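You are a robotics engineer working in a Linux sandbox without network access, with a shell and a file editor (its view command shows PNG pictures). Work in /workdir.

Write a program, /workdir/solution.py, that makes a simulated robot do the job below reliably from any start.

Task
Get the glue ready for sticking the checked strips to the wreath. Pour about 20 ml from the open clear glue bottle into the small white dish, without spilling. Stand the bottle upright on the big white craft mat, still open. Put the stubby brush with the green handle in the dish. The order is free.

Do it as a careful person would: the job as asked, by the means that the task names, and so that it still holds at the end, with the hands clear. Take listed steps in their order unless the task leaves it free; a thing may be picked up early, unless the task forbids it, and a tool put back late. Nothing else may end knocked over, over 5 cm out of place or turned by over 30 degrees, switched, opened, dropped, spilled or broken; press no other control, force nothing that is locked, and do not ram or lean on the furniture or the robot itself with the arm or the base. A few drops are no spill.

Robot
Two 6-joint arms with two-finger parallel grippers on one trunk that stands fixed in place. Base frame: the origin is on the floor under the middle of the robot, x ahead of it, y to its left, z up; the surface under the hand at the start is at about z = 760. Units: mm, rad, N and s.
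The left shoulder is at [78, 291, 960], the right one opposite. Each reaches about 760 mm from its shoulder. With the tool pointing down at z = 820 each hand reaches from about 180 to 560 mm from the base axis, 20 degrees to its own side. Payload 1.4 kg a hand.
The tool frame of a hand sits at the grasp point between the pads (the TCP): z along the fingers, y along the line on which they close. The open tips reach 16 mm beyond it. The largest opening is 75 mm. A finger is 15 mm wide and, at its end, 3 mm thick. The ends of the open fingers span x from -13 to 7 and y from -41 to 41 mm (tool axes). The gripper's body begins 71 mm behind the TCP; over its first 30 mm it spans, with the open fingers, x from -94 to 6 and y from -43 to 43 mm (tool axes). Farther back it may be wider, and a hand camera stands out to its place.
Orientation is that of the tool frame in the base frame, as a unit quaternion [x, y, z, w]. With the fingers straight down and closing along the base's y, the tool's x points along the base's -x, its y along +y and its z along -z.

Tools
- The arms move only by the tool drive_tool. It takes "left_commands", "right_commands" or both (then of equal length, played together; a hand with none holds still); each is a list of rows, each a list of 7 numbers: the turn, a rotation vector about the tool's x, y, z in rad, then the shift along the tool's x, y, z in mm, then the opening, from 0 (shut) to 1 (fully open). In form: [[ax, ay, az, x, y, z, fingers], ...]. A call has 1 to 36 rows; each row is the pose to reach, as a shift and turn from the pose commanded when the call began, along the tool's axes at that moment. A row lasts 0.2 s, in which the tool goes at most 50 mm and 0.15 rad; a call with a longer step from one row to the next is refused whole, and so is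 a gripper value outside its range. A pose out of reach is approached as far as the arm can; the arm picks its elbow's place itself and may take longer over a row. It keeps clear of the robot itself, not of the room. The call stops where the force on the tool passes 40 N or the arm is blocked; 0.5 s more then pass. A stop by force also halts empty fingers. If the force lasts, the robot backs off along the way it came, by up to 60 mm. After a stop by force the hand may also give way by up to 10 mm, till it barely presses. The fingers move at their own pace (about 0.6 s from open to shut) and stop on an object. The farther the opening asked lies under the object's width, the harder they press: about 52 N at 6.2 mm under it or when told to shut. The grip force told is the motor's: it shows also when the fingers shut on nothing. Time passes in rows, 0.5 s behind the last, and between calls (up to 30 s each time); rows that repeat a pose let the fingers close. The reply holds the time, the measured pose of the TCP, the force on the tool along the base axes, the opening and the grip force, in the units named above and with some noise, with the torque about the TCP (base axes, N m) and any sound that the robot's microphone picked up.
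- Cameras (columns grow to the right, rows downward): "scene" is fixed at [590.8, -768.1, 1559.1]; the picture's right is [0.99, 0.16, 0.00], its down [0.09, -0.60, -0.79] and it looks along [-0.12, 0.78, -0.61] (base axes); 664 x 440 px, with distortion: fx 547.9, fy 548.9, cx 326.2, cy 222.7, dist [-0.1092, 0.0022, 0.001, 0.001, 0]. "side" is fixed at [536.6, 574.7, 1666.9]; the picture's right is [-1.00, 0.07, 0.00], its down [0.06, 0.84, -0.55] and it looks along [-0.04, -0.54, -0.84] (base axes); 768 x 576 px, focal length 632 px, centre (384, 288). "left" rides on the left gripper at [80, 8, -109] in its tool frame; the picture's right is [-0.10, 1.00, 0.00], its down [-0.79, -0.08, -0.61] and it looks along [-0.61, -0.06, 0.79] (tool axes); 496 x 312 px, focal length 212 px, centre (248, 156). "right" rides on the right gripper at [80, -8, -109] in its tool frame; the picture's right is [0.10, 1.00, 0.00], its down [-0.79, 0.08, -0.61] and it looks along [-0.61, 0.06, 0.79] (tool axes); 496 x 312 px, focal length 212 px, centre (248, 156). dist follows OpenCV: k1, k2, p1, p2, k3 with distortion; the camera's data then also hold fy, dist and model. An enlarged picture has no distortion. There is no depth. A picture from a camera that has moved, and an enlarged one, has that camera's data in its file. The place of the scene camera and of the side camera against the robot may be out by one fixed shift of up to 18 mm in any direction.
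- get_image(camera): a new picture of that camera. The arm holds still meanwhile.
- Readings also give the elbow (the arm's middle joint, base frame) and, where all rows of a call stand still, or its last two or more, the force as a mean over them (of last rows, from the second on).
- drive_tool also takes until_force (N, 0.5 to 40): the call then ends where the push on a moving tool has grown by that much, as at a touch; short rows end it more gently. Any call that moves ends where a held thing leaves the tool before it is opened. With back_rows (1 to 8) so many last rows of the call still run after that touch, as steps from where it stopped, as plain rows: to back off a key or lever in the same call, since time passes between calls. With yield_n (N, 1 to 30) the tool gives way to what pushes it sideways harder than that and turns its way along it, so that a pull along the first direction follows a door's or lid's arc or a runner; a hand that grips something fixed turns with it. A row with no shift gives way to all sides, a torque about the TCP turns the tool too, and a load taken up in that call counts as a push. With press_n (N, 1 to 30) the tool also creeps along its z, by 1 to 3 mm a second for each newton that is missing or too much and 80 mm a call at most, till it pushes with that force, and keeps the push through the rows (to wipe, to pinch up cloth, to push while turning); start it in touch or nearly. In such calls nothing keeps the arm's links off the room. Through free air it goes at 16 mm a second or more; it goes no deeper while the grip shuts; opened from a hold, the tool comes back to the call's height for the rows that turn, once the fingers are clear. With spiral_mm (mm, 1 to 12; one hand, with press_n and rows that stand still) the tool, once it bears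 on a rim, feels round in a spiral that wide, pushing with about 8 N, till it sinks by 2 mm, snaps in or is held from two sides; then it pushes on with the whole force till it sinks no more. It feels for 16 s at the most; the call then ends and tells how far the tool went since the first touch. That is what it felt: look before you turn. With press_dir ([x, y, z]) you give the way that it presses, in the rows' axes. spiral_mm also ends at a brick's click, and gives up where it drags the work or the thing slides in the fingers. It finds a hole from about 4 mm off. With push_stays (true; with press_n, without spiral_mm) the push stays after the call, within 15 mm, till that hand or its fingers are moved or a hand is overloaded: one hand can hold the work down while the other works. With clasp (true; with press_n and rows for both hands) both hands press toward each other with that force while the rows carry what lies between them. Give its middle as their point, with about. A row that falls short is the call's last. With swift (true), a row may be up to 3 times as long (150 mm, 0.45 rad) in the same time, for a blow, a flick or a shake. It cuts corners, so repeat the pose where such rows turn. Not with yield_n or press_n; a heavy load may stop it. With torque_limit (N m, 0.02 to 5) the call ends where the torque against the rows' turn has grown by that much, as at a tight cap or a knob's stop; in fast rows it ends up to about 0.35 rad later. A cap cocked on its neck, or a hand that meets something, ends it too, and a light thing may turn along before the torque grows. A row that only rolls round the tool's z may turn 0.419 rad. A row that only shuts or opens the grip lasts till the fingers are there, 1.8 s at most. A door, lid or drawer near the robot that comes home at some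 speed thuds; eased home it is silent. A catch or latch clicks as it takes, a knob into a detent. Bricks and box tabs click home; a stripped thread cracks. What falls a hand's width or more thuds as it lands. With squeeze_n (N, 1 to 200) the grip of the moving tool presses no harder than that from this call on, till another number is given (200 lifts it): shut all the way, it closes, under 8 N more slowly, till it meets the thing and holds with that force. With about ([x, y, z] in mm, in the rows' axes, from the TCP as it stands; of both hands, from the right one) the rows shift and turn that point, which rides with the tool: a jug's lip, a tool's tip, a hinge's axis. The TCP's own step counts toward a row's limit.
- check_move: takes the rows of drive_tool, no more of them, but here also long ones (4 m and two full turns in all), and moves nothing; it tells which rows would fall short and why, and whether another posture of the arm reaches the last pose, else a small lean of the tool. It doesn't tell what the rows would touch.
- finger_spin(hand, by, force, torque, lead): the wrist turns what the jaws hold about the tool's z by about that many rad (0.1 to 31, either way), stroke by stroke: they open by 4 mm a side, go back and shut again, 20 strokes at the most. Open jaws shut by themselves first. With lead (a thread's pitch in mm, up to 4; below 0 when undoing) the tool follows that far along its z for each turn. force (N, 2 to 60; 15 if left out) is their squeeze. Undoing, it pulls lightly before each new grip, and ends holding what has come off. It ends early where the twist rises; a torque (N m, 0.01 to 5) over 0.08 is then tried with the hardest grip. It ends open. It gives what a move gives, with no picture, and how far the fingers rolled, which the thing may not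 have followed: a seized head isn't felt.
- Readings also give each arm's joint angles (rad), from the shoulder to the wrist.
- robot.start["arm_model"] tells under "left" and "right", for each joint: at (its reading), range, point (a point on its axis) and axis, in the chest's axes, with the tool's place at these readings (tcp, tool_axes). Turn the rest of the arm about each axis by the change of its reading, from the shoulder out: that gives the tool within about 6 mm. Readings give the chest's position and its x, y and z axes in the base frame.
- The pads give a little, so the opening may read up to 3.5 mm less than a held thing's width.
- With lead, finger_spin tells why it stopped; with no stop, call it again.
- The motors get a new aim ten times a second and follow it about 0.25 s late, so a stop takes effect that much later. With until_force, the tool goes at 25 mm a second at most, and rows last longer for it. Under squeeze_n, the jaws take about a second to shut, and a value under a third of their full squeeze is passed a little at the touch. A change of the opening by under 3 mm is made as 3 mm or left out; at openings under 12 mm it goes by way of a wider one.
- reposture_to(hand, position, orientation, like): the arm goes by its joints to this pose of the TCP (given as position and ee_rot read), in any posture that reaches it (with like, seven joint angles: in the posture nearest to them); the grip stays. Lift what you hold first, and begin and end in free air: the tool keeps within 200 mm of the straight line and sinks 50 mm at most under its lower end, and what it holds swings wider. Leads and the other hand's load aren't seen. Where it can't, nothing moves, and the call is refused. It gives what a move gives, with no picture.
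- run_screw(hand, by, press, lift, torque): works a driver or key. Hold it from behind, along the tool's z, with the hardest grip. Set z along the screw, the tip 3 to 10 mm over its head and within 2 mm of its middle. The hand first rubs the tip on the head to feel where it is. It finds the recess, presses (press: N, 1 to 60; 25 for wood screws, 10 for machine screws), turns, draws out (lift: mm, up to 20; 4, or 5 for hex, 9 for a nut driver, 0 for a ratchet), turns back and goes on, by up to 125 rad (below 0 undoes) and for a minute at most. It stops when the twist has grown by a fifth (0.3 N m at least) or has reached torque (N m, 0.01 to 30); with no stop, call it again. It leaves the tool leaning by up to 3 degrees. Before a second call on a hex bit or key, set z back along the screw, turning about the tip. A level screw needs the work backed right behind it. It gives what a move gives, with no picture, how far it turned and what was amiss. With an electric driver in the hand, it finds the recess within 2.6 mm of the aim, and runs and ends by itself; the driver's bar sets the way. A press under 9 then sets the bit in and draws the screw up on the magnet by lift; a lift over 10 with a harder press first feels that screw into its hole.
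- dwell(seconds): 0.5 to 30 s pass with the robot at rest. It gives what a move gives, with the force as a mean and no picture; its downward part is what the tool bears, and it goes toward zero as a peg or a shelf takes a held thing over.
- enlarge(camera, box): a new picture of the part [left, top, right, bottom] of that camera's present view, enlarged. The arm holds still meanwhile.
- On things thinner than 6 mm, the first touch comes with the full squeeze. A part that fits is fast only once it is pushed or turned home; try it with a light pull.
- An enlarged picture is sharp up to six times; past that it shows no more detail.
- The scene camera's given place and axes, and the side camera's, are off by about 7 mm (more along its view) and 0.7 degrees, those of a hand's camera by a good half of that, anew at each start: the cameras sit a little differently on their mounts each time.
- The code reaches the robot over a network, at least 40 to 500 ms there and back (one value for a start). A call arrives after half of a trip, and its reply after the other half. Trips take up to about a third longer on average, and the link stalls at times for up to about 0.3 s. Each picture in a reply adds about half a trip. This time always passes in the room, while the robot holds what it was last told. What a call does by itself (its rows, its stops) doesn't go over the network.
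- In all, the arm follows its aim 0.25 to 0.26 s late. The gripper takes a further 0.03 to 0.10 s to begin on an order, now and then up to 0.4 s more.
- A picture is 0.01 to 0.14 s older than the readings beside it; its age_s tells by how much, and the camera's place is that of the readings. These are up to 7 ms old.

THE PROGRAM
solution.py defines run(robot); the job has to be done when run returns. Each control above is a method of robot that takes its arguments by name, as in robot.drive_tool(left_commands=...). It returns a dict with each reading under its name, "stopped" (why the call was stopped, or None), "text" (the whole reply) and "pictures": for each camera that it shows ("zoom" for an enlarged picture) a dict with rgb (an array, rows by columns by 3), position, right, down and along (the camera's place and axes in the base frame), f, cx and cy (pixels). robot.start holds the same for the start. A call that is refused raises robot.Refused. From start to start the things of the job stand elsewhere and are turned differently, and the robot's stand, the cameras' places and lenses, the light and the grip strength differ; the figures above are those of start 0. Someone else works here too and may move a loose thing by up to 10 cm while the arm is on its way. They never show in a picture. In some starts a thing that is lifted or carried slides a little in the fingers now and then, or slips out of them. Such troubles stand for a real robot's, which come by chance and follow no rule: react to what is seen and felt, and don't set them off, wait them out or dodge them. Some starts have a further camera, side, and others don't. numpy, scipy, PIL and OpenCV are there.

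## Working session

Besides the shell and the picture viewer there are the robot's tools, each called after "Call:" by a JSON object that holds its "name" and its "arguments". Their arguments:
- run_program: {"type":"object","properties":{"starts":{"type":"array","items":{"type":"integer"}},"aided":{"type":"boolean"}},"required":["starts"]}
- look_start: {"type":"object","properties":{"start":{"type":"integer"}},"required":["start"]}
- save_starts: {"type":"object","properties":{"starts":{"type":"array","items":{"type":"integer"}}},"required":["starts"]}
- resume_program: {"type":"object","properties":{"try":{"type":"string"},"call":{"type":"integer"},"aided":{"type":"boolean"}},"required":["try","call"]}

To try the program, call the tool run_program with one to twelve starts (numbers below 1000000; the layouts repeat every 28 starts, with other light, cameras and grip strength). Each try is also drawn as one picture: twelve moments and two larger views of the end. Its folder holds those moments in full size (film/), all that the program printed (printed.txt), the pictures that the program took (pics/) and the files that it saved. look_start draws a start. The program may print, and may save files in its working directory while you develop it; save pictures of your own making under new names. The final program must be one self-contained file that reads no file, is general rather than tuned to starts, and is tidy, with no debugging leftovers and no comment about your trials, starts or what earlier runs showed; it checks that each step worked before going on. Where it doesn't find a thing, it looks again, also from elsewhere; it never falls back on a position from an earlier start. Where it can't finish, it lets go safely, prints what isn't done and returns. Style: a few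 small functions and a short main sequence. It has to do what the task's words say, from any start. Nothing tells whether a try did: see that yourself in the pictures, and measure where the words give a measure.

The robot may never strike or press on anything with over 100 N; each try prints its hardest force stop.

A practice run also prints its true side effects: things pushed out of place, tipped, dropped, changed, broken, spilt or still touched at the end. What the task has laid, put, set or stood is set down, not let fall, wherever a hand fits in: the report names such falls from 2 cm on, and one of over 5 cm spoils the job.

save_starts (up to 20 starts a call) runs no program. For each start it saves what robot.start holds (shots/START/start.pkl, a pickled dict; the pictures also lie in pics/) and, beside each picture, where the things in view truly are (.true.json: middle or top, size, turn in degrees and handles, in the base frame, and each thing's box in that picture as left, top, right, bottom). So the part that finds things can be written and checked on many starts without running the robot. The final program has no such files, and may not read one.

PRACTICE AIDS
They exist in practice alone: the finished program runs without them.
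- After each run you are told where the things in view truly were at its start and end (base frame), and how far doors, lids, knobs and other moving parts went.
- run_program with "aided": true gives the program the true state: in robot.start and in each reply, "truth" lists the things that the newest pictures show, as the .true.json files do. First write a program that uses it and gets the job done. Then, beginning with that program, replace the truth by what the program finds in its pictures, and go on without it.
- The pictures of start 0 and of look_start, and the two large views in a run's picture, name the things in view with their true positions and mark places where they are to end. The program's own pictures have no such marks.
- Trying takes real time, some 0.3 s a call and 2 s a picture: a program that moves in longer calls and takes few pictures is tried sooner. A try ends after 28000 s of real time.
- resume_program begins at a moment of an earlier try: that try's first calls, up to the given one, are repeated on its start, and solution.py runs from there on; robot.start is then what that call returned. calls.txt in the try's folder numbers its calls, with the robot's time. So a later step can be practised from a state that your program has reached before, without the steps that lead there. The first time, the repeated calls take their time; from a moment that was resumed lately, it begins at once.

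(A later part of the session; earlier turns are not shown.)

```bash
cd /workdir; cat src/d_steps.py src/e_main.py; cat y4.py dv.py
```

```text
# ---------------------------------------------------------------- the bottle

HEADINGS = np.arange(0, 360, 7.5)
POURING_HOLDS = [(at(66 * Z) @ turn(Y, 90 + pitch) @ turn(Z, 180), cost) for pitch, cost in ((42, 1), (46, 0), (50, 1), (54, 3), (58, 6))]
MOVING_HOLDS = [(at(height * Z) @ turn(Y, 90 + pitch), 2)
                for pitch, height in ((20, 78), (26, 76), (33, 72), (42, 68), (72, 70), (90, 70), (108, 70))]
POURS = mesh(HEADINGS, [-40, -20, 0, 20, 40], [0, 10])
POUR_COSTS = np.abs(POURS[:, 1]) / 12 + POURS[:, 2] / 2
ENTRY_TILT, REST_TILT, FIRST_TILT, STEEPEST = 40, 66, 76, 106
ML_PER_DEGREE = 4.3


def standing_ways(hold):
    """For each heading the tool hovering, before, on and lifting a standing bottle."""
    before = hold @ at(-65 * Z)
    camera_below = hold[2, 0] < -.5
    hovering = at(70 * Z) @ hold @ at(-130 * Z) @ turn(Y, 14) if camera_below else at(75 * Z) @ before
    return turn(Z, HEADINGS)[:, None] @ np.array([hovering, before, hold, at(60 * Z) @ hold])


def pouring(pours, tilts):
    """The bottle in the dish's frame, mouth over the dish, for each pour (heading, skew, shortfall) and tilt."""
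    heading, skew, shortfall = pours.T[..., None]
    tilts = np.asarray(tilts, float)
    sin, cos = np.sin(np.radians(tilts)), np.cos(np.radians(tilts))
    height = np.maximum(68 + 37 * np.maximum(cos, 0), np.interp(tilts, [40, 60], [68, 34]) + BOTTLE_RADIUS * sin + BOTTLE_HEIGHT * cos)
    mouth = (np.interp(tilts, [40, 66, 76], [0, 8, 4]) - shortfall)[..., None] * X + height[:, None] * Z
    return turn(Z, heading) @ at(mouth) @ turn(Y, tilts) @ turn(Z, -skew) @ at(-BOTTLE_HEIGHT * Z)


def pouring_ways(hold):
    return pouring(POURS, [ENTRY_TILT, 60, 80, 98]) @ hold


def free_spots(bench, on_mat):
    """Bare places on the chart to stand the bottle, on the mat or else near the dish, and the mm to spare at each."""
    spots = (GROUND[::7, ::7] if on_mat else GROUND[::14, ::14]).reshape(-1, 3)
    room = np.minimum(look_up(bench.obstacles['clutter'][0], spots) + 8, look_up(bench.obstacles['caps'][0], spots))
    inside = (MAT_SIZE / 2 - np.abs(carry(inv(bench.things['mat']), spots)[:, :2])).min(1)
    from_dish = norm(spots - origin(bench.things['dish']), axis=1)
    room = np.min([room, from_dish - 45, inside if on_mat else np.minimum(np.abs(inside), 350 - from_dish)], 0)
    return at(spots[room > 42]), (room[room > 42] - 38) * .7


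def standing_ease(bench, arm, hold, spots):
    """The ease for each spot and heading."""
    return bench.ease(arm, at(bench.offset) @ spots[:, None, None] @ standing_ways(hold), hand_balls(WIDE_OPEN)).min(2)


def best_spots(bench, arm, hold, spots, room):
    return liking(np.minimum(standing_ease(bench, arm, hold, spots).max(1), room))


def plan_bottle(bench, pour):
    """Chooses arm and hold; with them a spot to move the bottle to first, if the job can't be done from where it is."""
    bottle, mat = bench.things['bottle'][None], free_spots(bench, True)
    options = [(arm, hold, cost) for arm in bench.arms for hold, cost in POURING_HOLDS + MOVING_HOLDS]
    costs = np.array([cost for _, _, cost in options]) + bench.whim(len(options))
    taking = np.array([best_spots(bench, arm, hold, bottle, 99)[0] for arm, hold, _ in options])
    finishing = np.full(len(options), -99.)
    for k, (arm, hold, _) in enumerate(options):
        camera_above = hold[2, 0] > .5
        if camera_above or not pour:
            finishing[k] = best_spots(bench, arm, hold, *mat).max(initial=-99)
        if camera_above and pour:
            ease = bench.ease(arm, bench.place('dish') @ pouring_ways(hold), loaded_hand('bottle', hold)).min(1)
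            finishing[k] = min(finishing[k], (liking(ease) - POUR_COSTS).max() + 5)
    direct = np.minimum(taking, finishing) - costs
    if direct.max() < 8:
        spots, room = free_spots(bench, False)
        standing = np.array([best_spots(bench, arm, hold, spots, room) for arm, hold, _ in options])
        onward = (np.minimum(standing, finishing[:, None]) - costs[:, None]).max(0)
        moving = np.minimum(np.minimum(standing, onward), taking[:, None]) + (standing + onward) / 10 - 3
        if moving.max(initial=-99) > direct.max() + 4:
            k, spot = np.unravel_index(moving.argmax(), moving.shape)
            return *options[k][:2], spots[[spot]]
    return *options[direct.argmax()][:2], None


def fit_hold(arm, picture, reach):
    """The likeness, swing and hold that fit best for a bottle that has slid (x, y, z) or swung about the pads."""
    steps = mesh(*[np.arange(-half, half + 1, step) for half, step in zip(reach, (1.5, 1.5, 3, 3))])
    for width, step in (1.6, .55), (1.1, .2), (1, 0):
        holds = at(origin(arm.hold) + steps[:, :3]) @ turn(Y, steps[:, 3]) @ at(-origin(arm.hold)) @ arm.hold
        against_gravity = np.maximum(-steps[:, 3], 0)
        fits = likeness(picture, edges(picture, width), held_bottle_outline, arm.pose @ inv(holds)) - .012 * against_gravity
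        best = (fits - (steps / reach) ** 2 @ [.06, .015, .045, .015]).argmax()
        steps = steps[best] + step * mesh(*[np.arange(-3, 4)] * 4)
    return fits[best], steps[0, 3], holds[best]


def check_hold(arm, picture):
    """Corrects the hold on the bottle by the picture, and gives the degrees by which the bottle has swung."""
    near, far = fit_hold(arm, picture, (4.5, 3, 6, 15)), fit_hold(arm, picture, (12, 7.5, 21, 9))
    fit, swing, hold = far if far[0] > near[0] + .06 else near
    if fit < .6:
        return 0
    arm.hold = hold
    return swing


def still_firm(hold, first):
    """Whether the bottle has slid and swung so little since the first hold that it need not be taken anew."""
    return norm(origin(hold) - origin(first)) < 16 and np.degrees(angle_between(hold, first)) < 15


def take_bottle(bench, arm, hold):
    ways = standing_ways(hold)
    _, before, grasp, _ = ways[bench.hover(arm, 'bottle', ways, hand_balls(WIDE_OPEN))]
    for height in 40, 0:
        arm.glide(at(height * Z) @ bench.place('bottle') @ before)
        bench.sight(arm, 'bottle', 24)
    arm.glide(bench.place('bottle') @ before)
    arm.settle(bench.place('bottle') @ grasp, 4)
    arm.grip('bottle', hold)
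    check_hold(arm, arm.look())
    arm.glide(at(65 * Z) @ arm.here(), 8)


def set_bottle_down(bench, arm, spots, room):
    """Stands the bottle on the easiest of the spots, and sees it upright there before leaving."""
    ease, room = liking(standing_ease(bench, arm, arm.hold, spots)), liking(room)[:, None]
    if ease.max(initial=-99) < -12:
        raise Trouble('no place for the bottle is within reach')
    spot, heading = np.unravel_index((np.minimum(ease, room) + (ease + room) / 4).argmax(), ease.shape)
    bench.things['bottle'] = spots[spot]
    bench.travel(arm, bench.place('bottle') @ standing_ways(arm.hold)[heading, 3])
    check_hold(arm, arm.look())
    hovering, before, grasp, _ = bench.place('bottle') @ standing_ways(arm.hold)[heading]
    arm.glide(at(30 * Z) @ grasp, 8)
    arm.touch_down(70)
    landing = at(origin(arm.pose) - origin(grasp))
    arm.open()
    bench.offset = bench.offset + origin(landing)
    arm.glide(landing @ before, 8)
    arm.glide(landing @ hovering)
    bench.sight(arm, 'bottle', 24)


def fetch_bottle(bench, pour):
    """Finds the bottle, moves it within reach if need be, and takes it; gives the arm that holds it."""
    for _ in range(3):
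        bench.survey('bottle', 'dish', 'mat')
        arm, hold, spot = plan_bottle(bench, pour)
        take_bottle(bench, arm, hold)
        if spot is None:
            return arm
        set_bottle_down(bench, arm, spot, np.zeros(1))
    raise Trouble('the bottle could not be brought within reach')


def tip_bottle(bench, arm, pour, tilts):
    return (bench.place('dish') @ pouring(pour[None], tilts) @ arm.hold)[0]


def measure_glue(bench, picture, dish):
    """The ml in the dish: by how much of its floor is white at first, and then by the level."""
    whiteness, volume = gauge(picture, dish)
    if not np.isfinite(whiteness + volume):
        raise Trouble("the dish's floor is out of sight")
    if bench.dry_floor is None:
        bench.dry_floor = whiteness
    wet = np.clip((whiteness - bench.dry_floor - .04) / .35, 0, 1)
    return max(volume, 4 * wet) if wet > .3 or bench.poured > 4 else 4 * wet


def further_tilt(gain, lacking):
    """Degrees to add for the next dip. A dip gives about a 36th of the square of the ml that lie above the lip."""
    wanted = min(lacking, 1 + lacking / 2.5, 3.5)
    step = (gain + min(6 * (np.sqrt(wanted) - np.sqrt(gain)), .75 * lacking)) / ML_PER_DEGREE
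    return step if gain > .7 else max(step, 1.3)


def dip(bench, arm, pour, rest, tilt):
    """Tips the bottle from its rest for a moment; gives the ml that came out and the degrees it swung in the fingers."""
    tilts = np.r_[np.linspace(rest, tilt, 9)[1:], [tilt] * 15, np.linspace(tilt, rest - 4, 9)[1:], rest]
    if not arm.play(tip_bottle(bench, arm, pour, tilts)):
        raise Trouble('the pour was held up')
    arm.read(bench.robot.dwell(seconds=2))
    picture, dish = bench.sight(arm, 'dish', 24)
    gain = max(measure_glue(bench, picture, dish) - bench.poured, 0)
    bench.poured += gain
    return gain, check_hold(arm, picture)


def pour_glue(bench):
    """Tips the bottle over the dish in short dips, and measures the glue in the dish after each."""
    arm = fetch_bottle(bench, True)
    first, pour = arm.hold, POURS[bench.hover(arm, 'dish', pouring_ways(arm.hold), arm.body(), POUR_COSTS)]
    check_hold(arm, arm.look())
    arm.glide(tip_bottle(bench, arm, pour, [ENTRY_TILT])[0])
    arm.follow(tip_bottle(bench, arm, pour, np.linspace(ENTRY_TILT, REST_TILT, 99)), 18)
    picture, dish = bench.sight(arm, 'dish', 24)
    bench.poured = measure_glue(bench, picture, dish)
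    rest, tilt = REST_TILT - check_hold(arm, picture), max(FIRST_TILT + bench.poured / ML_PER_DEGREE, bench.tipped - 6)
    while bench.poured < PORTION - 1.3 and tilt < STEEPEST and still_firm(arm.hold, first):
        gain, swing = dip(bench, arm, pour, rest, tilt)
        rest, tilt, step = rest - swing, tilt - swing, further_tilt(gain, max(PORTION - bench.poured, 0))
        bench.tipped = tilt if gain > 1.2 else max(bench.tipped, tilt)
        tilt = min(bench.tipped + step, tilt + max(step, swing / 2, 2))
    arm.follow(tip_bottle(bench, arm, pour, np.linspace(rest, ENTRY_TILT, 99)), 18)
    if bench.poured < PORTION - 2.5:
        raise Trouble(f'the bottle has to be taken anew, at {bench.poured:.0f} ml')


def bottle_is_on_mat(bench):
    bench.survey('bottle', 'dish', 'mat')
    foot = origin(inv(bench.things['mat']) @ bench.things['bottle'])
    return (MAT_SIZE / 2 - np.abs(foot[:2])).min() > BOTTLE_RADIUS + 4


def stand_bottle(bench):
    """Stands the bottle on the mat, and checks from outside that all of its foot is on it."""
    arm = next((arm for arm in bench.arms if arm.held == 'bottle'), None)
    if arm or not bottle_is_on_mat(bench):
        set_bottle_down(bench, arm or fetch_bottle(bench, False), *free_spots(bench, True))
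        if not bottle_is_on_mat(bench):
            raise Trouble('the bottle is not on the mat')


# ---------------------------------------------------------------- the brush

BRUSH_OPENING, AJAR = 64., 50.
PINCHES = mesh([-20, 0, 20], [-14, -7, 0, 7, 14], [55, 70, 85, 100, 115], [0, 180])
BRUSH_HOLDS = (at([-4.5, 0, 8]) @ turn(Z, PINCHES[:, 0]) @ turn(X, PINCHES[:, 1]) @ turn(Y, 90 + PINCHES[:, 2])
               @ turn(Z, PINCHES[:, 3]) @ at([2, 0, -10]))
CAMERA_HEIGHTS = carry(BRUSH_HOLDS, np.array([[80, 0, -109]]))[:, 0, 2]
BRUSH_COSTS = np.abs(PINCHES[:, :3] - [0, 0, 85]) @ [.3, .7, .08] + np.maximum(110 - CAMERA_HEIGHTS, 0) / 6
BRUSH_WAYS = lifted(BRUSH_HOLDS, 135, 45, 0)
DRAWS = mesh([-10, 4, 18, 32, 46], HEADINGS[::3], [10, 25, 38, 50], [0, 90, 270])
PRESSING = at(np.outer(DRAWS[:, 0], X) + 14 * Z) @ turn(Z, DRAWS[:, 1]) @ at(5 * X)
DRAW_SHIFTS = -80 * PRESSING[:, :3, 0]
DRAW_WAYS = (np.stack([PRESSING @ at([-40, 0, 125]), PRESSING @ at([-10, 0, 45]), PRESSING, at(DRAW_SHIFTS) @ PRESSING], 1)
             @ (turn(Y, 180 - DRAWS[:, 2]) @ turn(Z, DRAWS[:, 3]) @ at(-16 * Z))[:, None])
DRAW_COSTS = np.abs(DRAWS - [4, 0, 0, 0]) @ [.15, 0, .1, 0]
BRUSH_IN_DISH = turn(Z, HEADINGS) @ at([10, 0, 6]) @ turn(Y, 34) @ at(-52 * X)
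OVER_DISH = (turn(Z, HEADINGS[::2])[:, None] @ turn(Y, [-15, 0, 20, 40]) @ at([-15, 0, 160]) @ turn(Y, 180)).reshape(-1, 1, 4, 4)


def aligned(hold):
    """The hold once the shutting fingers have turned the brush square to them."""
    return turn(Z, np.degrees(np.arctan(hold[0, 1] / hold[1, 1]))) @ hold


def brush_room(bench, brushes):
    """The mm to spare for the fingers round the handle, for charted places of the brush."""
    beside = np.min([look_up(bench.obstacles[name][0], origin(brushes)) for name in ('dish', 'bottle')], 0)
    return np.minimum(beside - 44, (from_crossbar(origin(brushes @ at(17 * X)) + bench.offset + 60 * Z) - 42) / 2)


def draw_brush_clear(bench):
    """Presses on the brush with shut fingertips and draws it to where there is room to take it."""
    ends, body = bench.things['brush'] @ at(DRAW_SHIFTS), hand_balls(0)
    reach = np.min([norm(origin(ends) - shoulder, axis=1) for shoulder in SHOULDERS.values()], 0)
    room = np.min([brush_room(bench, ends), look_up(bench.obstacles['caps'][0], origin(ends)) - 30, (600 - reach) / 2], 0)
    costs = DRAW_COSTS - np.minimum(room, 35)
    arm = max(bench.arms, key=lambda arm: (bench.rate(arm, 'brush', DRAW_WAYS, body)[1] - costs).max())
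    arm.opening = 0
    way = DRAW_WAYS[bench.hover(arm, 'brush', DRAW_WAYS, body, costs)]
    arm.glide(bench.place('brush') @ way[1])
    bench.sight(arm, 'brush', 24)
    _, _, pressing, drawn = bench.place('brush') @ way
    arm.settle(at(25 * Z) @ pressing, 3)
    arm.touch_down(60)
    arm.press(paced(between(arm.here(), at(origin(drawn) - origin(pressing)) @ arm.here()), 5))
    arm.rise(90)


def plan_brush(bench, arm):
    """How good this arm's best hold on the brush is, and what each hold costs by the time it is in the dish."""
    laying = [bench.ease(arm, bench.place('dish') @ lifted(BRUSH_IN_DISH @ aligned(hold), 75, 0), hand_balls(40)).min(1).max()
              for hold in BRUSH_HOLDS]
    costs = BRUSH_COSTS + np.maximum(8 - np.array(laying), 0)
    return (bench.rate(arm, 'brush', BRUSH_WAYS, hand_balls(BRUSH_OPENING))[1] - costs).max(), arm, costs


def reach_brush(bench):
    """Brings an open hand over the brush, after drawing it clear of whatever is too near; gives arm and hold."""
    for least_ease in 3, -3, -9, -14:
        bench.survey('brush', 'dish', 'bottle')
        if brush_room(bench, bench.things['brush']) > 10:
            _, arm, costs = max((plan_brush(bench, arm) for arm in bench.arms), key=lambda plan: plan[0])
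            arm.opening = BRUSH_OPENING
            hold = BRUSH_HOLDS[bench.hover(arm, 'brush', BRUSH_WAYS, arm.body(), costs)]
            tools = bench.place('brush') @ lifted(hold, 45, 0)
            ease, view = bench.ease(arm, tools, arm.body()).min(), bench.view(arm, 'brush', tools).min()
            if ease > least_ease and view > .6 and brush_room(bench, bench.things['brush']) > 0:
                return arm, hold
            bench.park(arm)
        draw_brush_clear(bench)
    raise Trouble('there is no room to take the brush')


def straddle_brush(bench, arm, hold):
    """Feels for the table on both sides of the brush's handle, and centres the fingers on it."""
    arm.glide(at(45 * Z) @ bench.place('brush') @ hold)
    bench.sight(arm, 'brush', 24)
    for _ in range(3):
        arm.settle(at(28 * Z) @ bench.place('brush') @ hold, 2.5)
        arm.touch_down(65)
        height = (origin(arm.pose) - origin(bench.place('brush') @ hold))[2]
        bench.offset[2] += height + 2 - BRUSH_OPENING / 2 * abs(hold[2, 1])
        grasp = bench.sight(arm, 'brush', 16)[1] @ hold
        if abs(origin(inv(grasp) @ arm.pose)[1]) < 11:
            break
    arm.settle(at((origin(arm.pose) - origin(grasp)) * Z) @ grasp, 4)


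def take_brush(bench):
    """Lifts the brush by its handle, gently, and gives the arm that holds it."""
    arm, hold = reach_brush(bench)
    straddle_brush(bench, arm, hold)
    arm.opening = AJAR
    arm.touch_down(25)
    arm.grip('brush', aligned(hold))
    arm.settle(at(60 * Z) @ arm.here(), 20, 8)
    return arm


def lay_brush(bench, arm):
    """Lays the brush in the dish, bristles in the glue and handle on the rim."""
    ways = lifted(BRUSH_IN_DISH @ arm.hold, 75, 0)
    _, lying = ways[bench.hover(arm, 'dish', ways, hand_balls(40))]
    bench.sight(arm, 'dish', 24, at(68 * Z) @ bench.place('dish') @ lying)
    arm.glide(at(68 * Z) @ bench.place('dish') @ lying)
    arm.settle(at(44 * Z) @ bench.place('dish') @ lying, 4)
    arm.glide(at(14 * Z) @ bench.place('dish') @ lying, 6)
    arm.settle(at(5 * Z) @ bench.place('dish') @ lying, 8, 4)
    arm.open(AJAR)
    arm.glide(at(45 * Z) @ arm.here(), 6)
    arm.rise(160)


def brush_is_in_dish(bench, arm):
    """Whether the handle shows within the dish's rim, seen from above."""
    way = OVER_DISH[bench.rate(arm, 'dish', OVER_DISH, arm.body())[1].argmax(), 0]
    picture, dish = bench.sight(arm, 'dish', 40, bench.place('dish') @ way)
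    rim = origin(dish @ at(DISH_HEIGHT * Z))
    teal = GROUND[brush_colours(picture, rim[2] - TABLE)[0]]
    return (norm((teal - rim)[:, :2], axis=1) < DISH_RADIUS - 4).sum() * CELL ** 2 > 120


def put_brush(bench):
    """Puts the brush in the dish, unless it has got there in an earlier attempt."""
    if bench.brush_arm:
        bench.survey('dish', 'bottle')
        if brush_is_in_dish(bench, bench.brush_arm):
            return
    bench.brush_arm = None
    arm = bench.brush_arm = take_brush(bench)
    lay_brush(bench, arm)
    if not brush_is_in_dish(bench, arm):
        raise Trouble('the brush is not in the dish')
# ---------------------------------------------------------------- the job

def put_bottle_back(bench, arm):
    """Brings a tipped bottle back up, and stands it where it was taken from or else on a bare place."""
    axis = (arm.pose @ inv(arm.hold))[:3, 2]
    upright = turn(np.cross(axis, Z), max(np.degrees(np.arccos(min(axis[2], 1))) - ENTRY_TILT, 0))
    arm.play(paced(between(arm.here(), at(origin(arm.pose) + 40 * Z) @ upright @ at(-origin(arm.pose)) @ arm.here()), 20))
    arm.rise(130)
    spots, room = free_spots(bench, False)
    home = at((origin(arm.taken_at) - bench.offset) * (X + Y) + TABLE * Z)
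    set_bottle_down(bench, arm, np.vstack([spots, [home]]), np.r_[np.minimum(room, 0), 25])


def put_brush_back(bench, arm):
    arm.rise(130)
    bench.travel(arm, at(65 * Z) @ arm.taken_at @ arm.hold)
    arm.glide(at(28 * Z) @ arm.taken_at @ arm.hold, 8)
    arm.touch_down(60)


def clear_hands(bench):
    """Leaves both hands empty, open and parked."""
    for arm in bench.arms:
        if arm.held:
            (put_bottle_back if arm.held == 'bottle' else put_brush_back)(bench, arm)
        if not arm.opening:
            arm.open(AJAR if arm.width < GRIP_WIDTHS['bottle'][0] else WIDE_OPEN)
        bench.park(arm)
        arm.opening = WIDE_OPEN


def attempt(bench, step):
    """Tries a step till it works, eight times at most, clearing the hands after each mishap."""
    for setbacks in range(8):
        try:
            bench.setbacks = setbacks
            step(bench)
            return True
        except (Trouble, bench.robot.Refused) as trouble:
            print(f'{step.__name__}: {trouble}')
            if step is not clear_hands:
                attempt(bench, clear_hands)
    return False


def run(robot):
    bench = Bench(robot)
    for step in pour_glue, stand_bottle, put_brush, clear_hands:
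        if not attempt(bench, step):
            print('Not done:', step.__name__.replace('_', ' '))
    print(f'The dish holds about {bench.poured:.1f} ml of glue.')
from dv import *
ims=[]
for a in sys.argv[1:]:
    run,cs=a.split(':')
    for c in cs.split(','):
        im=rp(run,int(c))['rgb'][...,::-1].copy();im=cv2.resize(im,(496,312),interpolation=cv2.INTER_AREA);cv2.putText(im,run[9:]+':'+c,(4,14),0,.5,(0,0,255),1);ims.append(im)
while len(ims)%3: ims.append(ims[0]*0)
cv2.imwrite('v/a.png',np.vstack([np.hstack(ims[i:i+3]) for i in range(0,len(ims),3)]))
from sol import *
from geo import cam
from truth import truth,start
from sheet import sheet
import glob,time,sys
np.set_printoptions(precision=2,suppress=True,linewidth=170)
def pics(run):
    d=glob.glob(f'/workdir/runs/{run}*')[0]
    calls=[int(l.split()[0]) for l in open(d+'/calls.txt') if 'get_image' in l or 'enlarge' in l]
    return dict(zip(calls,sorted(f for f in glob.glob(d+'/pics/*.png') if '/000_' not in f)))
def rp(run,i): return cam(pics(run)[i])
def sp(s,c='scene'): return cam(f'/workdir/shots/{s}/pics/000_{c}.png')
def rgbtop(c,h=2): return np.nan_to_num(sample(c['rgb'][...,::-1].astype(np.float32),project(c,GROUND+h*Z))).astype(np.uint8)
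def px(p): return tuple(((np.array(p[:2])-GROUND[0,0,:2])/2)[::-1].astype(int).tolist())
def tilt(F): return np.degrees(F[:2,2])
def draw(pic,outline,F,k=2,text=''):
    im=cv2.resize(pic['rgb'][...,::-1].copy(),None,fx=k,fy=k,interpolation=cv2.INTER_CUBIC)
    e=(inv(F)@[*pic['position'],1])[:3];away=np.array([[norm(e[:2])]])
    r,h,a=np.concatenate([np.broadcast_arrays(*p,away)[:3] for p in outline(away,e[2])],-1)
    for u in project(pic,carry(F,(r[...,None]*bearing(a+np.arctan2(e[1],e[0]))+h[...,None]*Z)[0])): cv2.circle(im,tuple(((u+.5)*k-.5).round().astype(int).tolist()),1,(0,0,255),-1)
    cv2.putText(im,text,(4,im.shape[0]-8),0,.5,(0,255,0),1)
    return im
```

```bash
cd /workdir; python3 y4.py 032_start130:9,11,13,15,25,27; grep -v "^> offset" runs/029_start102/log.txt | head -40;  grep -v "^> offset" runs/032_start130/log.txt | sed -n 150,330p | cut -c1-150
```

```text
zoom tacky glue bottle
1 enlarge side bottle[149 -473 818]/161/0 dish[348 -180 775]/140/0 brush[221 -410 767]/-160/0 cap[49 -445 779]/-135/0 mat[591 -517 761]/-135/0
zoom tacky glue bottle
2 enlarge scene bottle[149 -473 818]/161/0 dish[348 -180 775]/140/0 brush[221 -410 767]/-160/0 mat[591 -517 761]/-135/0
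3 t5 l 19r [-13 511 978] F [-2 2 2] w 74.9 err [-1 1 1] 0.2d
4 t10 r 19r [-13 -514 978] F [0 -4 1] w 74.9 err [-1 -3 0] 0.7d
5 get_image scene
> locate bottle 0.70 [142. -484. 760.] yaw0
> locate dish 1.18 [342. -192. 760.] yaw0
> find_mat 0.54 [588. -532. 760.] yaw44
6 get_image side
> locate bottle 0.66 [170. -460. 760.] yaw0
> locate dish 1.24 [366. -172. 760.] yaw0
> find_mat 0.53 [616. -504. 760.] yaw44
> plan_bottle right pitch 90 camup False [[376. -328. 760.]]
7 t21 r 5r [140 -480 975] F [-2 3 -2] w 74.9 err [-2 4 -1] 0.1d
8 get_image right
> locate bottle 0.85 [152. -464.1 770.] lean[0.7 0.1] yaw-0
> hover bottle right 37 ease [30.7 35. 20.5 32.3]
9 t23 r 3r [155 -465 946] F [1 -4 3] w 74.9 err [2 -1 1] 0.4d
10 get_image right
> locate bottle 0.84 [152.5 -464.1 769.5] lean[0. 0.9] yaw-0
11 t26 r 3r [154 -464 907] F [0 0 3] w 74.9 err [1 -1 3] 0.5d
12 get_image right
> locate bottle 0.61 [158.6 -473.9 762.9] lean[-3.4 4.8] yaw0
13 t27 r 1r [156 -468 897] F [1 -1 2] w 74.9 err [1 0 -1] 0.5d
14 t29 r 7r [155 -470 832] F [0 0 3] w 74.9 err [0 -1 0] 0.5d
15 t32 r 1r [154 -468 830] F [0 -1 0] w 44.8 squee=25 err [-1 1 -2] 0.2d
16 get_image right bottle[152 -473 818]/161/0
> check_hold -3.5 grip at [-1.7 -0.9 71.2] pitch 86.4
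17 t35 r 9r [153 -464 890] F [0 0 -3] w 44.8 err [-1 4 -5] 0.7d
18 t40 r 20r [386 -315 897] F [-6 1 -3] w 44.5 err [-1 -2 3] 0.6d
19 get_image right bottle[387 -316 886]/-129/4
> check_hold 2.1 grip at [-0.6 0.2 72.2] pitch 88.5
20 t42 r 5r [390 -313 868] F [-3 0 0] w 44.5 err [2 -1 3] 0.5d
21 t47 r 18r [391 -313 829] F [0 0 4] w 44.5 press=3 err [1 0 -39] 0.5d
22 t51 r 18r [391 -313 829] F [-1 -2 6] w 44.5 press=3 err [0 0 0] 0.5d
23 t52 r 1r [390 -314 830] F [0 0 0] w 74.9 err [0 0 0] 0.5d
24 t55 r 9r [386 -313 879] F [0 -1 -3] w 74.9 err [-4 0 -15] 1.1d
25 t57 r 7r [391 -313 970] F [-1 -1 -3] w 74.9 err [2 0 0] 1.1d
73 get_image right
> locate bottle 0.43 [159.4 -482.2 755.2] lean[-1.4 0.9] yaw0
pour_glue: the bottle is not where it was seen
74 t168 r 5r [157 -454 934] F [-1 0 -3] w 74.9 err [-1 4 -6] 0.6d
75 t170 r 6r [-11 -512 980] F [0 -1 1] w 74.9 err [1 -2 3] 0.2d
76 get_image scene
> locate bottle 0.58 [162. -472. 760.] yaw0
> locate dish 0.99 [362. -180. 760.] yaw0
> find_mat 1.54 [604. -524. 760.] yaw44
77 get_image side
> locate bottle 0.67 [158. -480. 760.] yaw0
> locate dish 1.22 [354. -188. 760.] yaw0
> find_mat 1.35 [600. -528. 760.] yaw44
> plan_bottle right pitch 72 camup False [[460. -104. 760.]]
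78 t184 r 6r [165 -463 975] F [0 -3 2] w 74.9 err [2 -3 2] 0.8d
79 get_image right
> locate bottle 0.97 [151.9 -472.1 758.7] lean[1.1 -0.8] yaw0
80 t188 r 5r [149 -454 966] F [4 -2 2] w 74.9 err [-2 -1 0] 0.7d
81 get_image right
> locate bottle 0.71 [153.1 -483.5 757.3] lean[2.3 6.6] yaw-0
> hover bottle right 37 ease [15.7 15.1 22.8 28.2]
82 t191 r 3r [150 -454 930] F [-2 -2 3] w 74.9 err [-3 2 1] 0.3d
83 get_image right
> locate bottle 0.55 [154.9 -449. 757.] lean[-1.8 -3.8] yaw-0
84 t194 r 4r [152 -438 899] F [-2 -1 1] w 74.9 right LIMIT: row 4 (row 4: the arm would meet the robot's body; short by 13.0 mm and 0.0 rad) err [2 -5
85 get_image right
> locate bottle 0.35 [154.3 -431.1 773.4] lean[-5. 1.4] yaw0
pour_glue: the bottle is not where it was seen
86 t197 r 4r [152 -437 936] F [0 0 -2] w 74.9 err [0 1 -4] 0.6d
87 t199 r 7r [-10 -511 979] F [3 4 -3] w 74.9 err [1 0 2] 0.2d
88 get_image scene
> locate bottle 0.60 [162. -472. 760.] yaw0
> locate dish 1.00 [362. -180. 760.] yaw0
> find_mat 1.53 [604. -524. 760.] yaw44
89 get_image side
> locate bottle 0.67 [158. -480. 760.] yaw0
> locate dish 1.22 [354. -188. 760.] yaw0
> find_mat 1.35 [600. -528. 760.] yaw44
> plan_bottle right pitch 72 camup False [[460. -76. 760.]]
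90 t214 r 6r [158 -463 976] F [-1 -1 1] w 74.9 err [0 -3 4] 0.6d
91 get_image right
> locate bottle 0.88 [155.7 -478.9 764.2] lean[-0.4 7.] yaw0
> hover bottle right 36 ease [29.7 18.6 15.2 32.7]
92 t217 r 3r [154 -450 935] F [0 -4 2] w 74.9 err [-1 1 0] 0.5d
93 get_image right
> locate bottle 0.70 [155. -476.9 759.7] lean[0.7 3.4] yaw-0
94 t220 r 3r [157 -454 893] F [-2 -1 4] w 74.9 err [1 -1 2] 0.7d
95 get_image right
> locate bottle 0.44 [161.4 -486.1 752.] lean[-2.7 1.6] yaw0
pour_glue: the bottle is not where it was seen
96 t222 r 4r [156 -451 933] F [-1 2 -4] w 74.9 err [-2 2 -7] 0.6d
97 t224 r 6r [-12 -510 979] F [2 3 -3] w 74.9 err [0 0 2] 0.1d
Not done: pour glue
98 get_image scene
> locate bottle 0.59 [162. -472. 760.] yaw0
> locate dish 0.99 [362. -180. 760.] yaw0
> find_mat 1.53 [604. -524. 760.] yaw44
99 get_image side
> locate bottle 0.67 [158. -480. 760.] yaw0
> locate dish 1.22 [354. -188. 760.] yaw0
> find_mat 1.35 [600. -528. 760.] yaw44
> bottle_is_on_mat False inside -127
100 get_image scene
> locate bottle 0.59 [162. -472. 760.] yaw0
> locate dish 1.00 [362. -180. 760.] yaw0
> find_mat 1.54 [604. -524. 760.] yaw44
101 get_image side
> locate bottle 0.67 [158. -480. 760.] yaw0
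> locate dish 1.22 [354. -188. 760.] yaw0
> find_mat 1.35 [600. -528. 760.] yaw44
> plan_bottle right pitch 72 camup False None
102 t250 r 6r [165 -464 975] F [0 -4 2] w 74.9 err [2 -4 3] 0.5d
103 get_image right
> locate bottle 0.94 [151.6 -470.8 759.4] lean[1.5 -1.3] yaw0
104 t253 r 3r [152 -465 966] F [3 -1 2] w 74.9 err [-2 3 0] 0.2d
105 get_image right
> locate bottle 0.90 [155.9 -474.4 757.5] lean[-0.3 0.3] yaw0
> hover bottle right 36 ease [31. 17. 15.9 33.5]
106 t256 r 3r [156 -454 929] F [1 -4 2] w 74.9 err [0 0 0] 0.5d
107 get_image right
> locate bottle 0.73 [156.9 -480.9 755.7] lean[-0.5 2.7] yaw0
108 t258 r 3r [157 -458 889] F [0 0 2] w 74.9 err [1 0 1] 0.7d
109 get_image right
> locate bottle 0.47 [161.6 -486. 753.3] lean[-2.8 2.] yaw0
stand_bottle: the bottle is not where it was seen
110 t261 r 5r [155 -455 934] F [0 0 -2] w 74.9 err [-2 3 -6] 0.5d
111 t263 r 6r [-11 -512 980] F [3 3 -4] w 74.9 err [1 -2 3] 0.2d
112 get_image scene
> locate bottle 0.59 [162. -472. 760.] yaw0
> locate dish 1.00 [362. -180. 760.] yaw0
> find_mat 1.54 [604. -524. 760.] yaw44
113 get_image side
> locate bottle 0.67 [158. -480. 760.] yaw0
> locate dish 1.22 [354. -188. 760.] yaw0
> find_mat 1.35 [600. -528. 760.] yaw44
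> bottle_is_on_mat False inside -127
114 get_image scene
> locate bottle 0.59 [162. -472. 760.] yaw0
> locate dish 1.00 [362. -180. 760.] yaw0
> find_mat 1.54 [604. -524. 760.] yaw44
115 get_image side
> locate bottle 0.67 [158. -480. 760.] yaw0
> locate dish 1.22 [354. -188. 760.] yaw0
> find_mat 1.35 [600. -528. 760.] yaw44
> plan_bottle right pitch 72 camup False None
116 t285 r 6r [165 -462 976] F [1 -4 4] w 74.9 err [2 -2 3] 0.5d
117 get_image right
> locate bottle 0.93 [152.1 -471.9 759.6] lean[1.3 -0.5] yaw0
118 t288 r 3r [152 -466 966] F [3 -1 3] w 74.9 err [-2 1 0] 0.3d
119 get_image right
> locate bottle 0.88 [156.1 -475.6 756.3] lean[-0.3 0.4] yaw0
> hover bottle right 36 ease [31.6 17.3 16.7 34.2]
120 t291 r 3r [156 -456 929] F [1 -4 2] w 74.9 err [1 0 1] 0.5d
121 get_image right
> locate bottle 0.72 [161.1 -473.1 755.2] lean[-3.5 -2.9] yaw-0
122 t294 r 3r [158 -456 888] F [-1 0 2] w 74.9 err [1 0 1] 0.5d
123 get_image right
> locate bottle 0.50 [159.6 -485.8 754.1] lean[-1.5 2.1] yaw0
stand_bottle: the bottle is not where it was seen
124 t297 r 5r [157 -454 934] F [1 0 -3] w 74.9 err [-2 2 -6] 0.6d
125 t299 r 6r [-12 -512 979] F [2 3 -2] w 74.9 err [0 -1 2] 0.3d
126 get_image scene
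> locate bottle 0.59 [162. -472. 760.] yaw0
> locate dish 1.00 [362. -180. 760.] yaw0
> find_mat 1.53 [604. -524. 760.] yaw44
127 get_image side
> locate bottle 0.67 [158. -480. 760.] yaw0
> locate dish 1.22 [354. -188. 760.] yaw0
> find_mat 1.35 [600. -528. 760.] yaw44
> bottle_is_on_mat False inside -127
128 get_image scene
> locate bottle 0.59 [162. -472. 760.] yaw0
> locate dish 0.99 [362. -180. 760.] yaw0
> find_mat 1.53 [604. -524. 760.] yaw44
129 get_image side
> locate bottle 0.67 [158. -480. 760.] yaw0
> locate dish 1.22 [354. -188. 760.] yaw0
> find_mat 1.36 [600. -528. 760.] yaw44
> plan_bottle right pitch 72 camup False None
130 t320 r 6r [160 -463 975] F [3 -3 3] w 74.9 err [2 -3 2] 0.4d
131 get_image right
> locate bottle 0.85 [153. -472.2 759.] lean[1.5 -0.3] yaw0
> hover bottle right 36 ease [29.7 16.7 14.9 32.4]
132 t323 r 4r [154 -450 931] F [0 -5 3] w 74.9 err [-1 2 0] 0.5d
133 get_image right
> locate bottle 0.69 [163.9 -451.8 754.9] lean[-7. -3.2] yaw-0
134 t326 r 4r [156 -436 886] F [0 -4 2] w 74.9 err [0 0 0] 0.5d
135 get_image right
> locate bottle 0.39 [156.6 -485.1 756.] lean[-0.2 4.4] yaw0
stand_bottle: the bottle is not where it was seen
136 t329 r 5r [155 -434 936] F [0 2 -4] w 74.9 err [0 2 -4] 0.5d
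137 t331 r 7r [-12 -510 978] F [2 2 -1] w 74.9 err [0 0 1] 0.1d
138 get_image scene
> locate bottle 0.59 [162. -472. 760.] yaw0
> locate dish 0.99 [362. -180. 760.] yaw0
> find_mat 1.53 [604. -524. 760.] yaw44
139 get_image side
> locate bottle 0.67 [158. -480. 760.] yaw0
> locate dish 1.22 [354. -188. 760.] yaw0
> find_mat 1.35 [600. -528. 760.] yaw44
> bottle_is_on_mat False inside -127
140 get_image scene
> locate bottle 0.58 [162. -472. 760.] yaw0
> locate dish 1.01 [362. -180. 760.] yaw0
> find_mat 1.53 [604. -524. 760.] yaw44
141 get_image side
> locate bottle 0.67 [158. -480. 760.] yaw0
> locate dish 1.22 [354. -188. 760.] yaw0
> find_mat 1.36 [600. -528. 760.] yaw44
> plan_bottle right pitch 90 camup False None
142 t354 r 8r [157 -480 978] F [-2 1 -1] w 74.9 err [-1 0 2] 0.3d
143 get_image right
> locate bottle 0.81 [154.6 -470.1 766.4] lean[1.4 1.9] yaw-0
> hover bottle right 39 ease [32.6 34.2 26.3 32.4]
144 t357 r 3r [157 -470 943] F [1 -4 1] w 74.9 err [1 -2 2] 0.5d
145 get_image right
> locate bottle 0.83 [156.3 -472.7 763.6] lean[0.6 2.9] yaw-0
146 t360 r 3r [157 -470 900] F [0 -1 2] w 74.9 err [0 -1 1] 0.7d
147 get_image right
> locate bottle 0.86 [163.3 -474.6 761.1] lean[-4.3 3.5] yaw0
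148 t362 r 1r [158 -471 896] F [-2 -1 2] w 74.9 err [0 0 1] 0.8d
```

View /workdir/v/a.png

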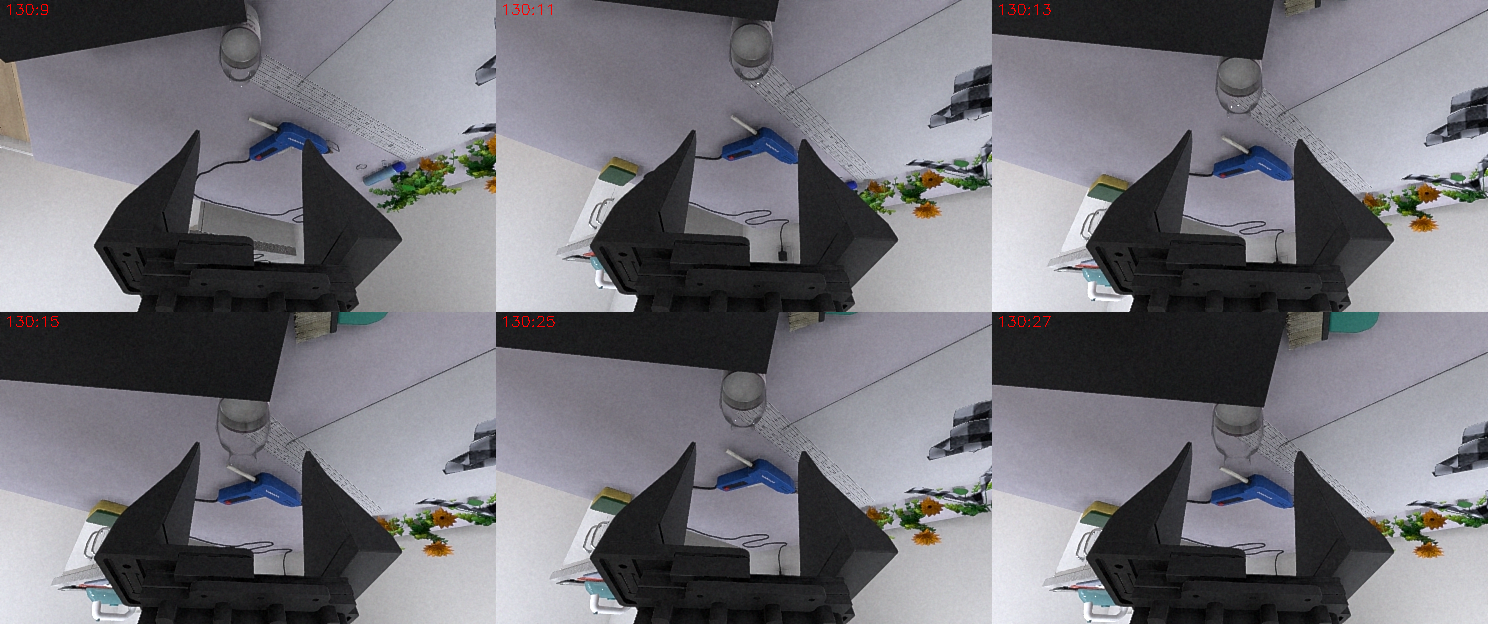

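```bash
cd /workdir; cat r4.py; cat ed.py; cat mk.sh; cat dev.py | head -80
```

```text
from dv import *
import sol,sol_v7,pickle,types
from multiprocessing import Pool
MAT,items=pickle.load(open('mats.pkl','rb'))
def one(L):
    it=([i for i in items if i[1]%28==L and i[0][0]=='0' and int(i[0][:3])>=20 and 'scene' in i[2]]or[i for i in items if i[1]%28==L and 'scene' in i[2]])[-1];pic=cam(it[2]);o=f'{L} {it[0]}'
    for S in sol_v7,sol:
        b=S.Bench(types.SimpleNamespace(start=start(L)));b.park=lambda a:None;b.fixed_views=lambda:iter([pic]);b.hand_views=lambda:iter([])
        if S is sol_v7: S.FINDERS.update({k:(lambda p,r=sol.FINDERS[k][0](pic):r,v[1]) for k,v in S.FINDERS.items()})
        try: b.survey('bottle','dish','mat')
        except Exception as e: return o+str(e)
        a,h,sp=S.plan_bottle(b,True)
        tk=S.best_spots(b,a,h,b.things['bottle'][None],99)[0]
        o+=f" | {a.side} p{np.degrees(np.arcsin(-h[2,2])):.0f} take {tk:.0f}"
        if sp is None: o+=f" pour {b.ease(a,b.place('dish')@S.pouring_ways(h),S.loaded_hand('bottle',h)).min(1).max():.0f} mat {S.best_spots(b,a,h,*S.free_spots(b,True)).max():.0f}"
        else: o+=f' shuttle {origin(sp)[0,:2]}'
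    return o
if __name__=='__main__':
    for o in Pool(2).map(one,range(28)): print(o)
def sub(f,a,b):
    f='/workdir/src/'+f;s=open(f).read();assert s.count(a)==1,(s.count(a),a);open(f,'w').write(s.replace(a,b))
def redo(f,start,end,new):
    f='/workdir/src/'+f;s=open(f).read();i=s.index(start);j=s.index(end,i+1) if end else len(s);open(f,'w').write(s[:i]+new+s[j:])
#!/bin/bash
cd /workdir; cat src/[a-e]_*.py > sol.py; cat sol.py dev.py > solution.py


# ---- development logging
import time as _time, traceback as _tb, builtins as _bi, re as _re
np.set_printoptions(precision=1, suppress=True, linewidth=200)
_log = []
def _l(*a, end='\n'): _log.append(' '.join(map(str, a)) + end)
def print(*a): _bi.print(*a); _l(*a)
class _Spy:
    def __init__(s, robot): s._r = robot; s.start = robot.start; s.n = 0; s.Refused = robot.Refused; s.t = 0; s.last = {}
    def __getattr__(s, name):
        def call(**kw):
            if s.n > 330: raise RuntimeError('too long')
            r = getattr(s._r, name)(**kw); s.n += 1; s.t = r.get('time', s.t)
            if name == 'drive_tool':
                side = [k for k in kw if k.endswith('_commands')][0][:-9]
                extra = [l for l in r['text'].split('\n') if l and not l.startswith(('left_', 'right_', 'chest', 'time', 'right joints', 'left joints'))]
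                extra = [_re.sub(r'stopped in row (\d+) .*changed by as much.*', r'STOP\1', e).replace('hand out of reach, approached as far as the arm can', 'LIMIT') for e in extra]
                _l(f"{s.n} t{s.t:.0f} {side[0]} {len(kw[side+'_commands'])}r", np.array(r[side+'_position']).round().astype(int), 'F', np.array(r[side+'_ft_force']).round().astype(int), 'w', r[side+'_gripper_width'], *[f'{k[:5]}={v}' for k, v in kw.items() if 'commands' not in k and k != 'press_dir'], *[e[:200] for e in extra], end='')
            else:
                tr = {t['name']: t for t in r.get('truth', [])}
                now = {n: f"{n.split()[-1]}{np.array(tr[n]['centre']).astype(int)}/{tr[n]['yaw']:.0f}/{tr[n]['tilt']}" for n in ('tacky glue bottle', 'glue dish', 'stubby brush', 'glue bottle cap', 'craft mat') if n in tr}
                _l(f"{s.n} {name} {kw.get('camera')}", *[v for n, v in now.items() if s.last.get(n) != v or name == 'enlarge' and 'cap' not in n]); s.last.update(now)
            return r
        return call
_play = Arm.play
def _p(s, poses, **kw):
    try: return _play(s, poses, **kw)
    finally: _l(' err', (origin(s.pose) - origin(poses[-1])).round().astype(int), f"{np.degrees(Rotation.from_matrix(s.pose[:3,:3].T@poses[-1][:3,:3]).magnitude()):.1f}d")
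Arm.play = _p
def _d(f): return 'None' if f is None else f"{origin(f)} lean{np.degrees(f[:2,2])} yaw{np.degrees(np.arctan2(f[1,0],f[0,0])):.0f}"
def _wrap(name, show):
    fn = globals()[name]
    def w(*a, **k):
        out = fn(*a, **k); _l('>', name, show(out, *a)); return out
    w.__name__ = name; globals()[name] = w
_wrap('locate', lambda o, p, ol, g, *a: f"{ol.__name__[:-8]} {o[1]:.2f} {_d(o[0])}")
_wrap('find_brush', lambda o, *a: f"{o[1]:.2f} {_d(o[0])}")
_wrap('find_mat', lambda o, *a: f"{o[1]:.2f} {_d(o[0])}")
_wrap('gauge', lambda o, *a: f'{o[0]:.2f} {o[1]:.1f}')
_wrap('measure_glue', lambda o, *a: f'{o:.1f} ml')
_wrap('check_hold', lambda o, arm, *a: f'{o:.1f} grip at {origin(arm.hold)} pitch {np.degrees(np.arctan2(-arm.hold[2,2], arm.hold[0,2])):.1f}')
_wrap('draw_brush_clear', lambda o, *a: '')
_wrap('brush_is_in_dish', lambda o, *a: f'{o}')
_wrap('bottle_is_on_mat', lambda o, b: f"{o} inside {(MAT_SIZE / 2 - np.abs(origin(inv(b.things['mat']) @ b.things['bottle'])[:2])).min():.0f}")
_wrap('plan_bottle', lambda o, *a: f"{o[0].side} pitch {np.degrees(np.arcsin(-o[1][2,2])):.0f} camup {o[1][2,0]>0} {None if o[2] is None else origin(o[2])}")
FINDERS.update(brush=(find_brush, FINDERS['brush'][1]), mat=(find_mat, FINDERS['mat'][1]))
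_tip = tip_bottle
def tip_bottle(b, a, pour, tilts):
    if 1 < len(tilts) < 40: _l('> tip', pour, f'{max(tilts):.1f} x{sum(np.array(tilts)==max(tilts))}')
    return _tip(b, a, pour, tilts)
_sight = Bench.sight
def _s(s, arm, name, reach, near=None):
    o = _sight(s, arm, name, reach, near); _l('> offset', s.offset, f'view {s.view(arm, name, arm.pose[None])[0]:.2f}'); return o
Bench.sight = _s
_hover = Bench.hover
def _h(s, arm, name, ways, body, cost=0):
    k = _hover(s, arm, name, ways, body, cost); _l('> hover', name, arm.side, k, (PINCHES if len(ways) == len(PINCHES) else DRAWS)[k] if name == 'brush' else '', 'ease', s.ease(arm, s.place(name) @ ways[k], body)); return k
Bench.hover = _h
_run = run
def run(robot):
    spy = _Spy(robot)
    def zoom(name, r, half):
        for camn in ('side', 'scene'):
            c = spy.start['pictures'].get(camn); T = {t['name']: t for t in r.get('truth', [])}
            if c is None or name not in T: continue
            u, v = project(c, np.array(T[name]['centre'])); H, W = c['rgb'].shape[:2]; h = half * H / 440; w = h * W / H
            u = np.clip(u, w, W - w); v = np.clip(v, h, H - h); _l('zoom', name)
            spy.enlarge(camera=camn, box=[int(u - w), int(v - h), int(u + w), int(v + h)])
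    try:
        zoom('tacky glue bottle', robot.start, 37)
        _run(spy)
        if 'truth' in robot.start:
            r = spy.get_image(camera='scene'); zoom('tacky glue bottle', r, 37); zoom('glue dish', r, 37)
    except Exception: _l(_tb.format_exc()); print(_tb.format_exc()[-160:])
    open('log.txt', 'w').write(_re.sub(r' +', ' ', ''.join(_log)).replace('[ ', '[').replace(' ]', ']').replace(' lean[0. 0.]', ''))
```

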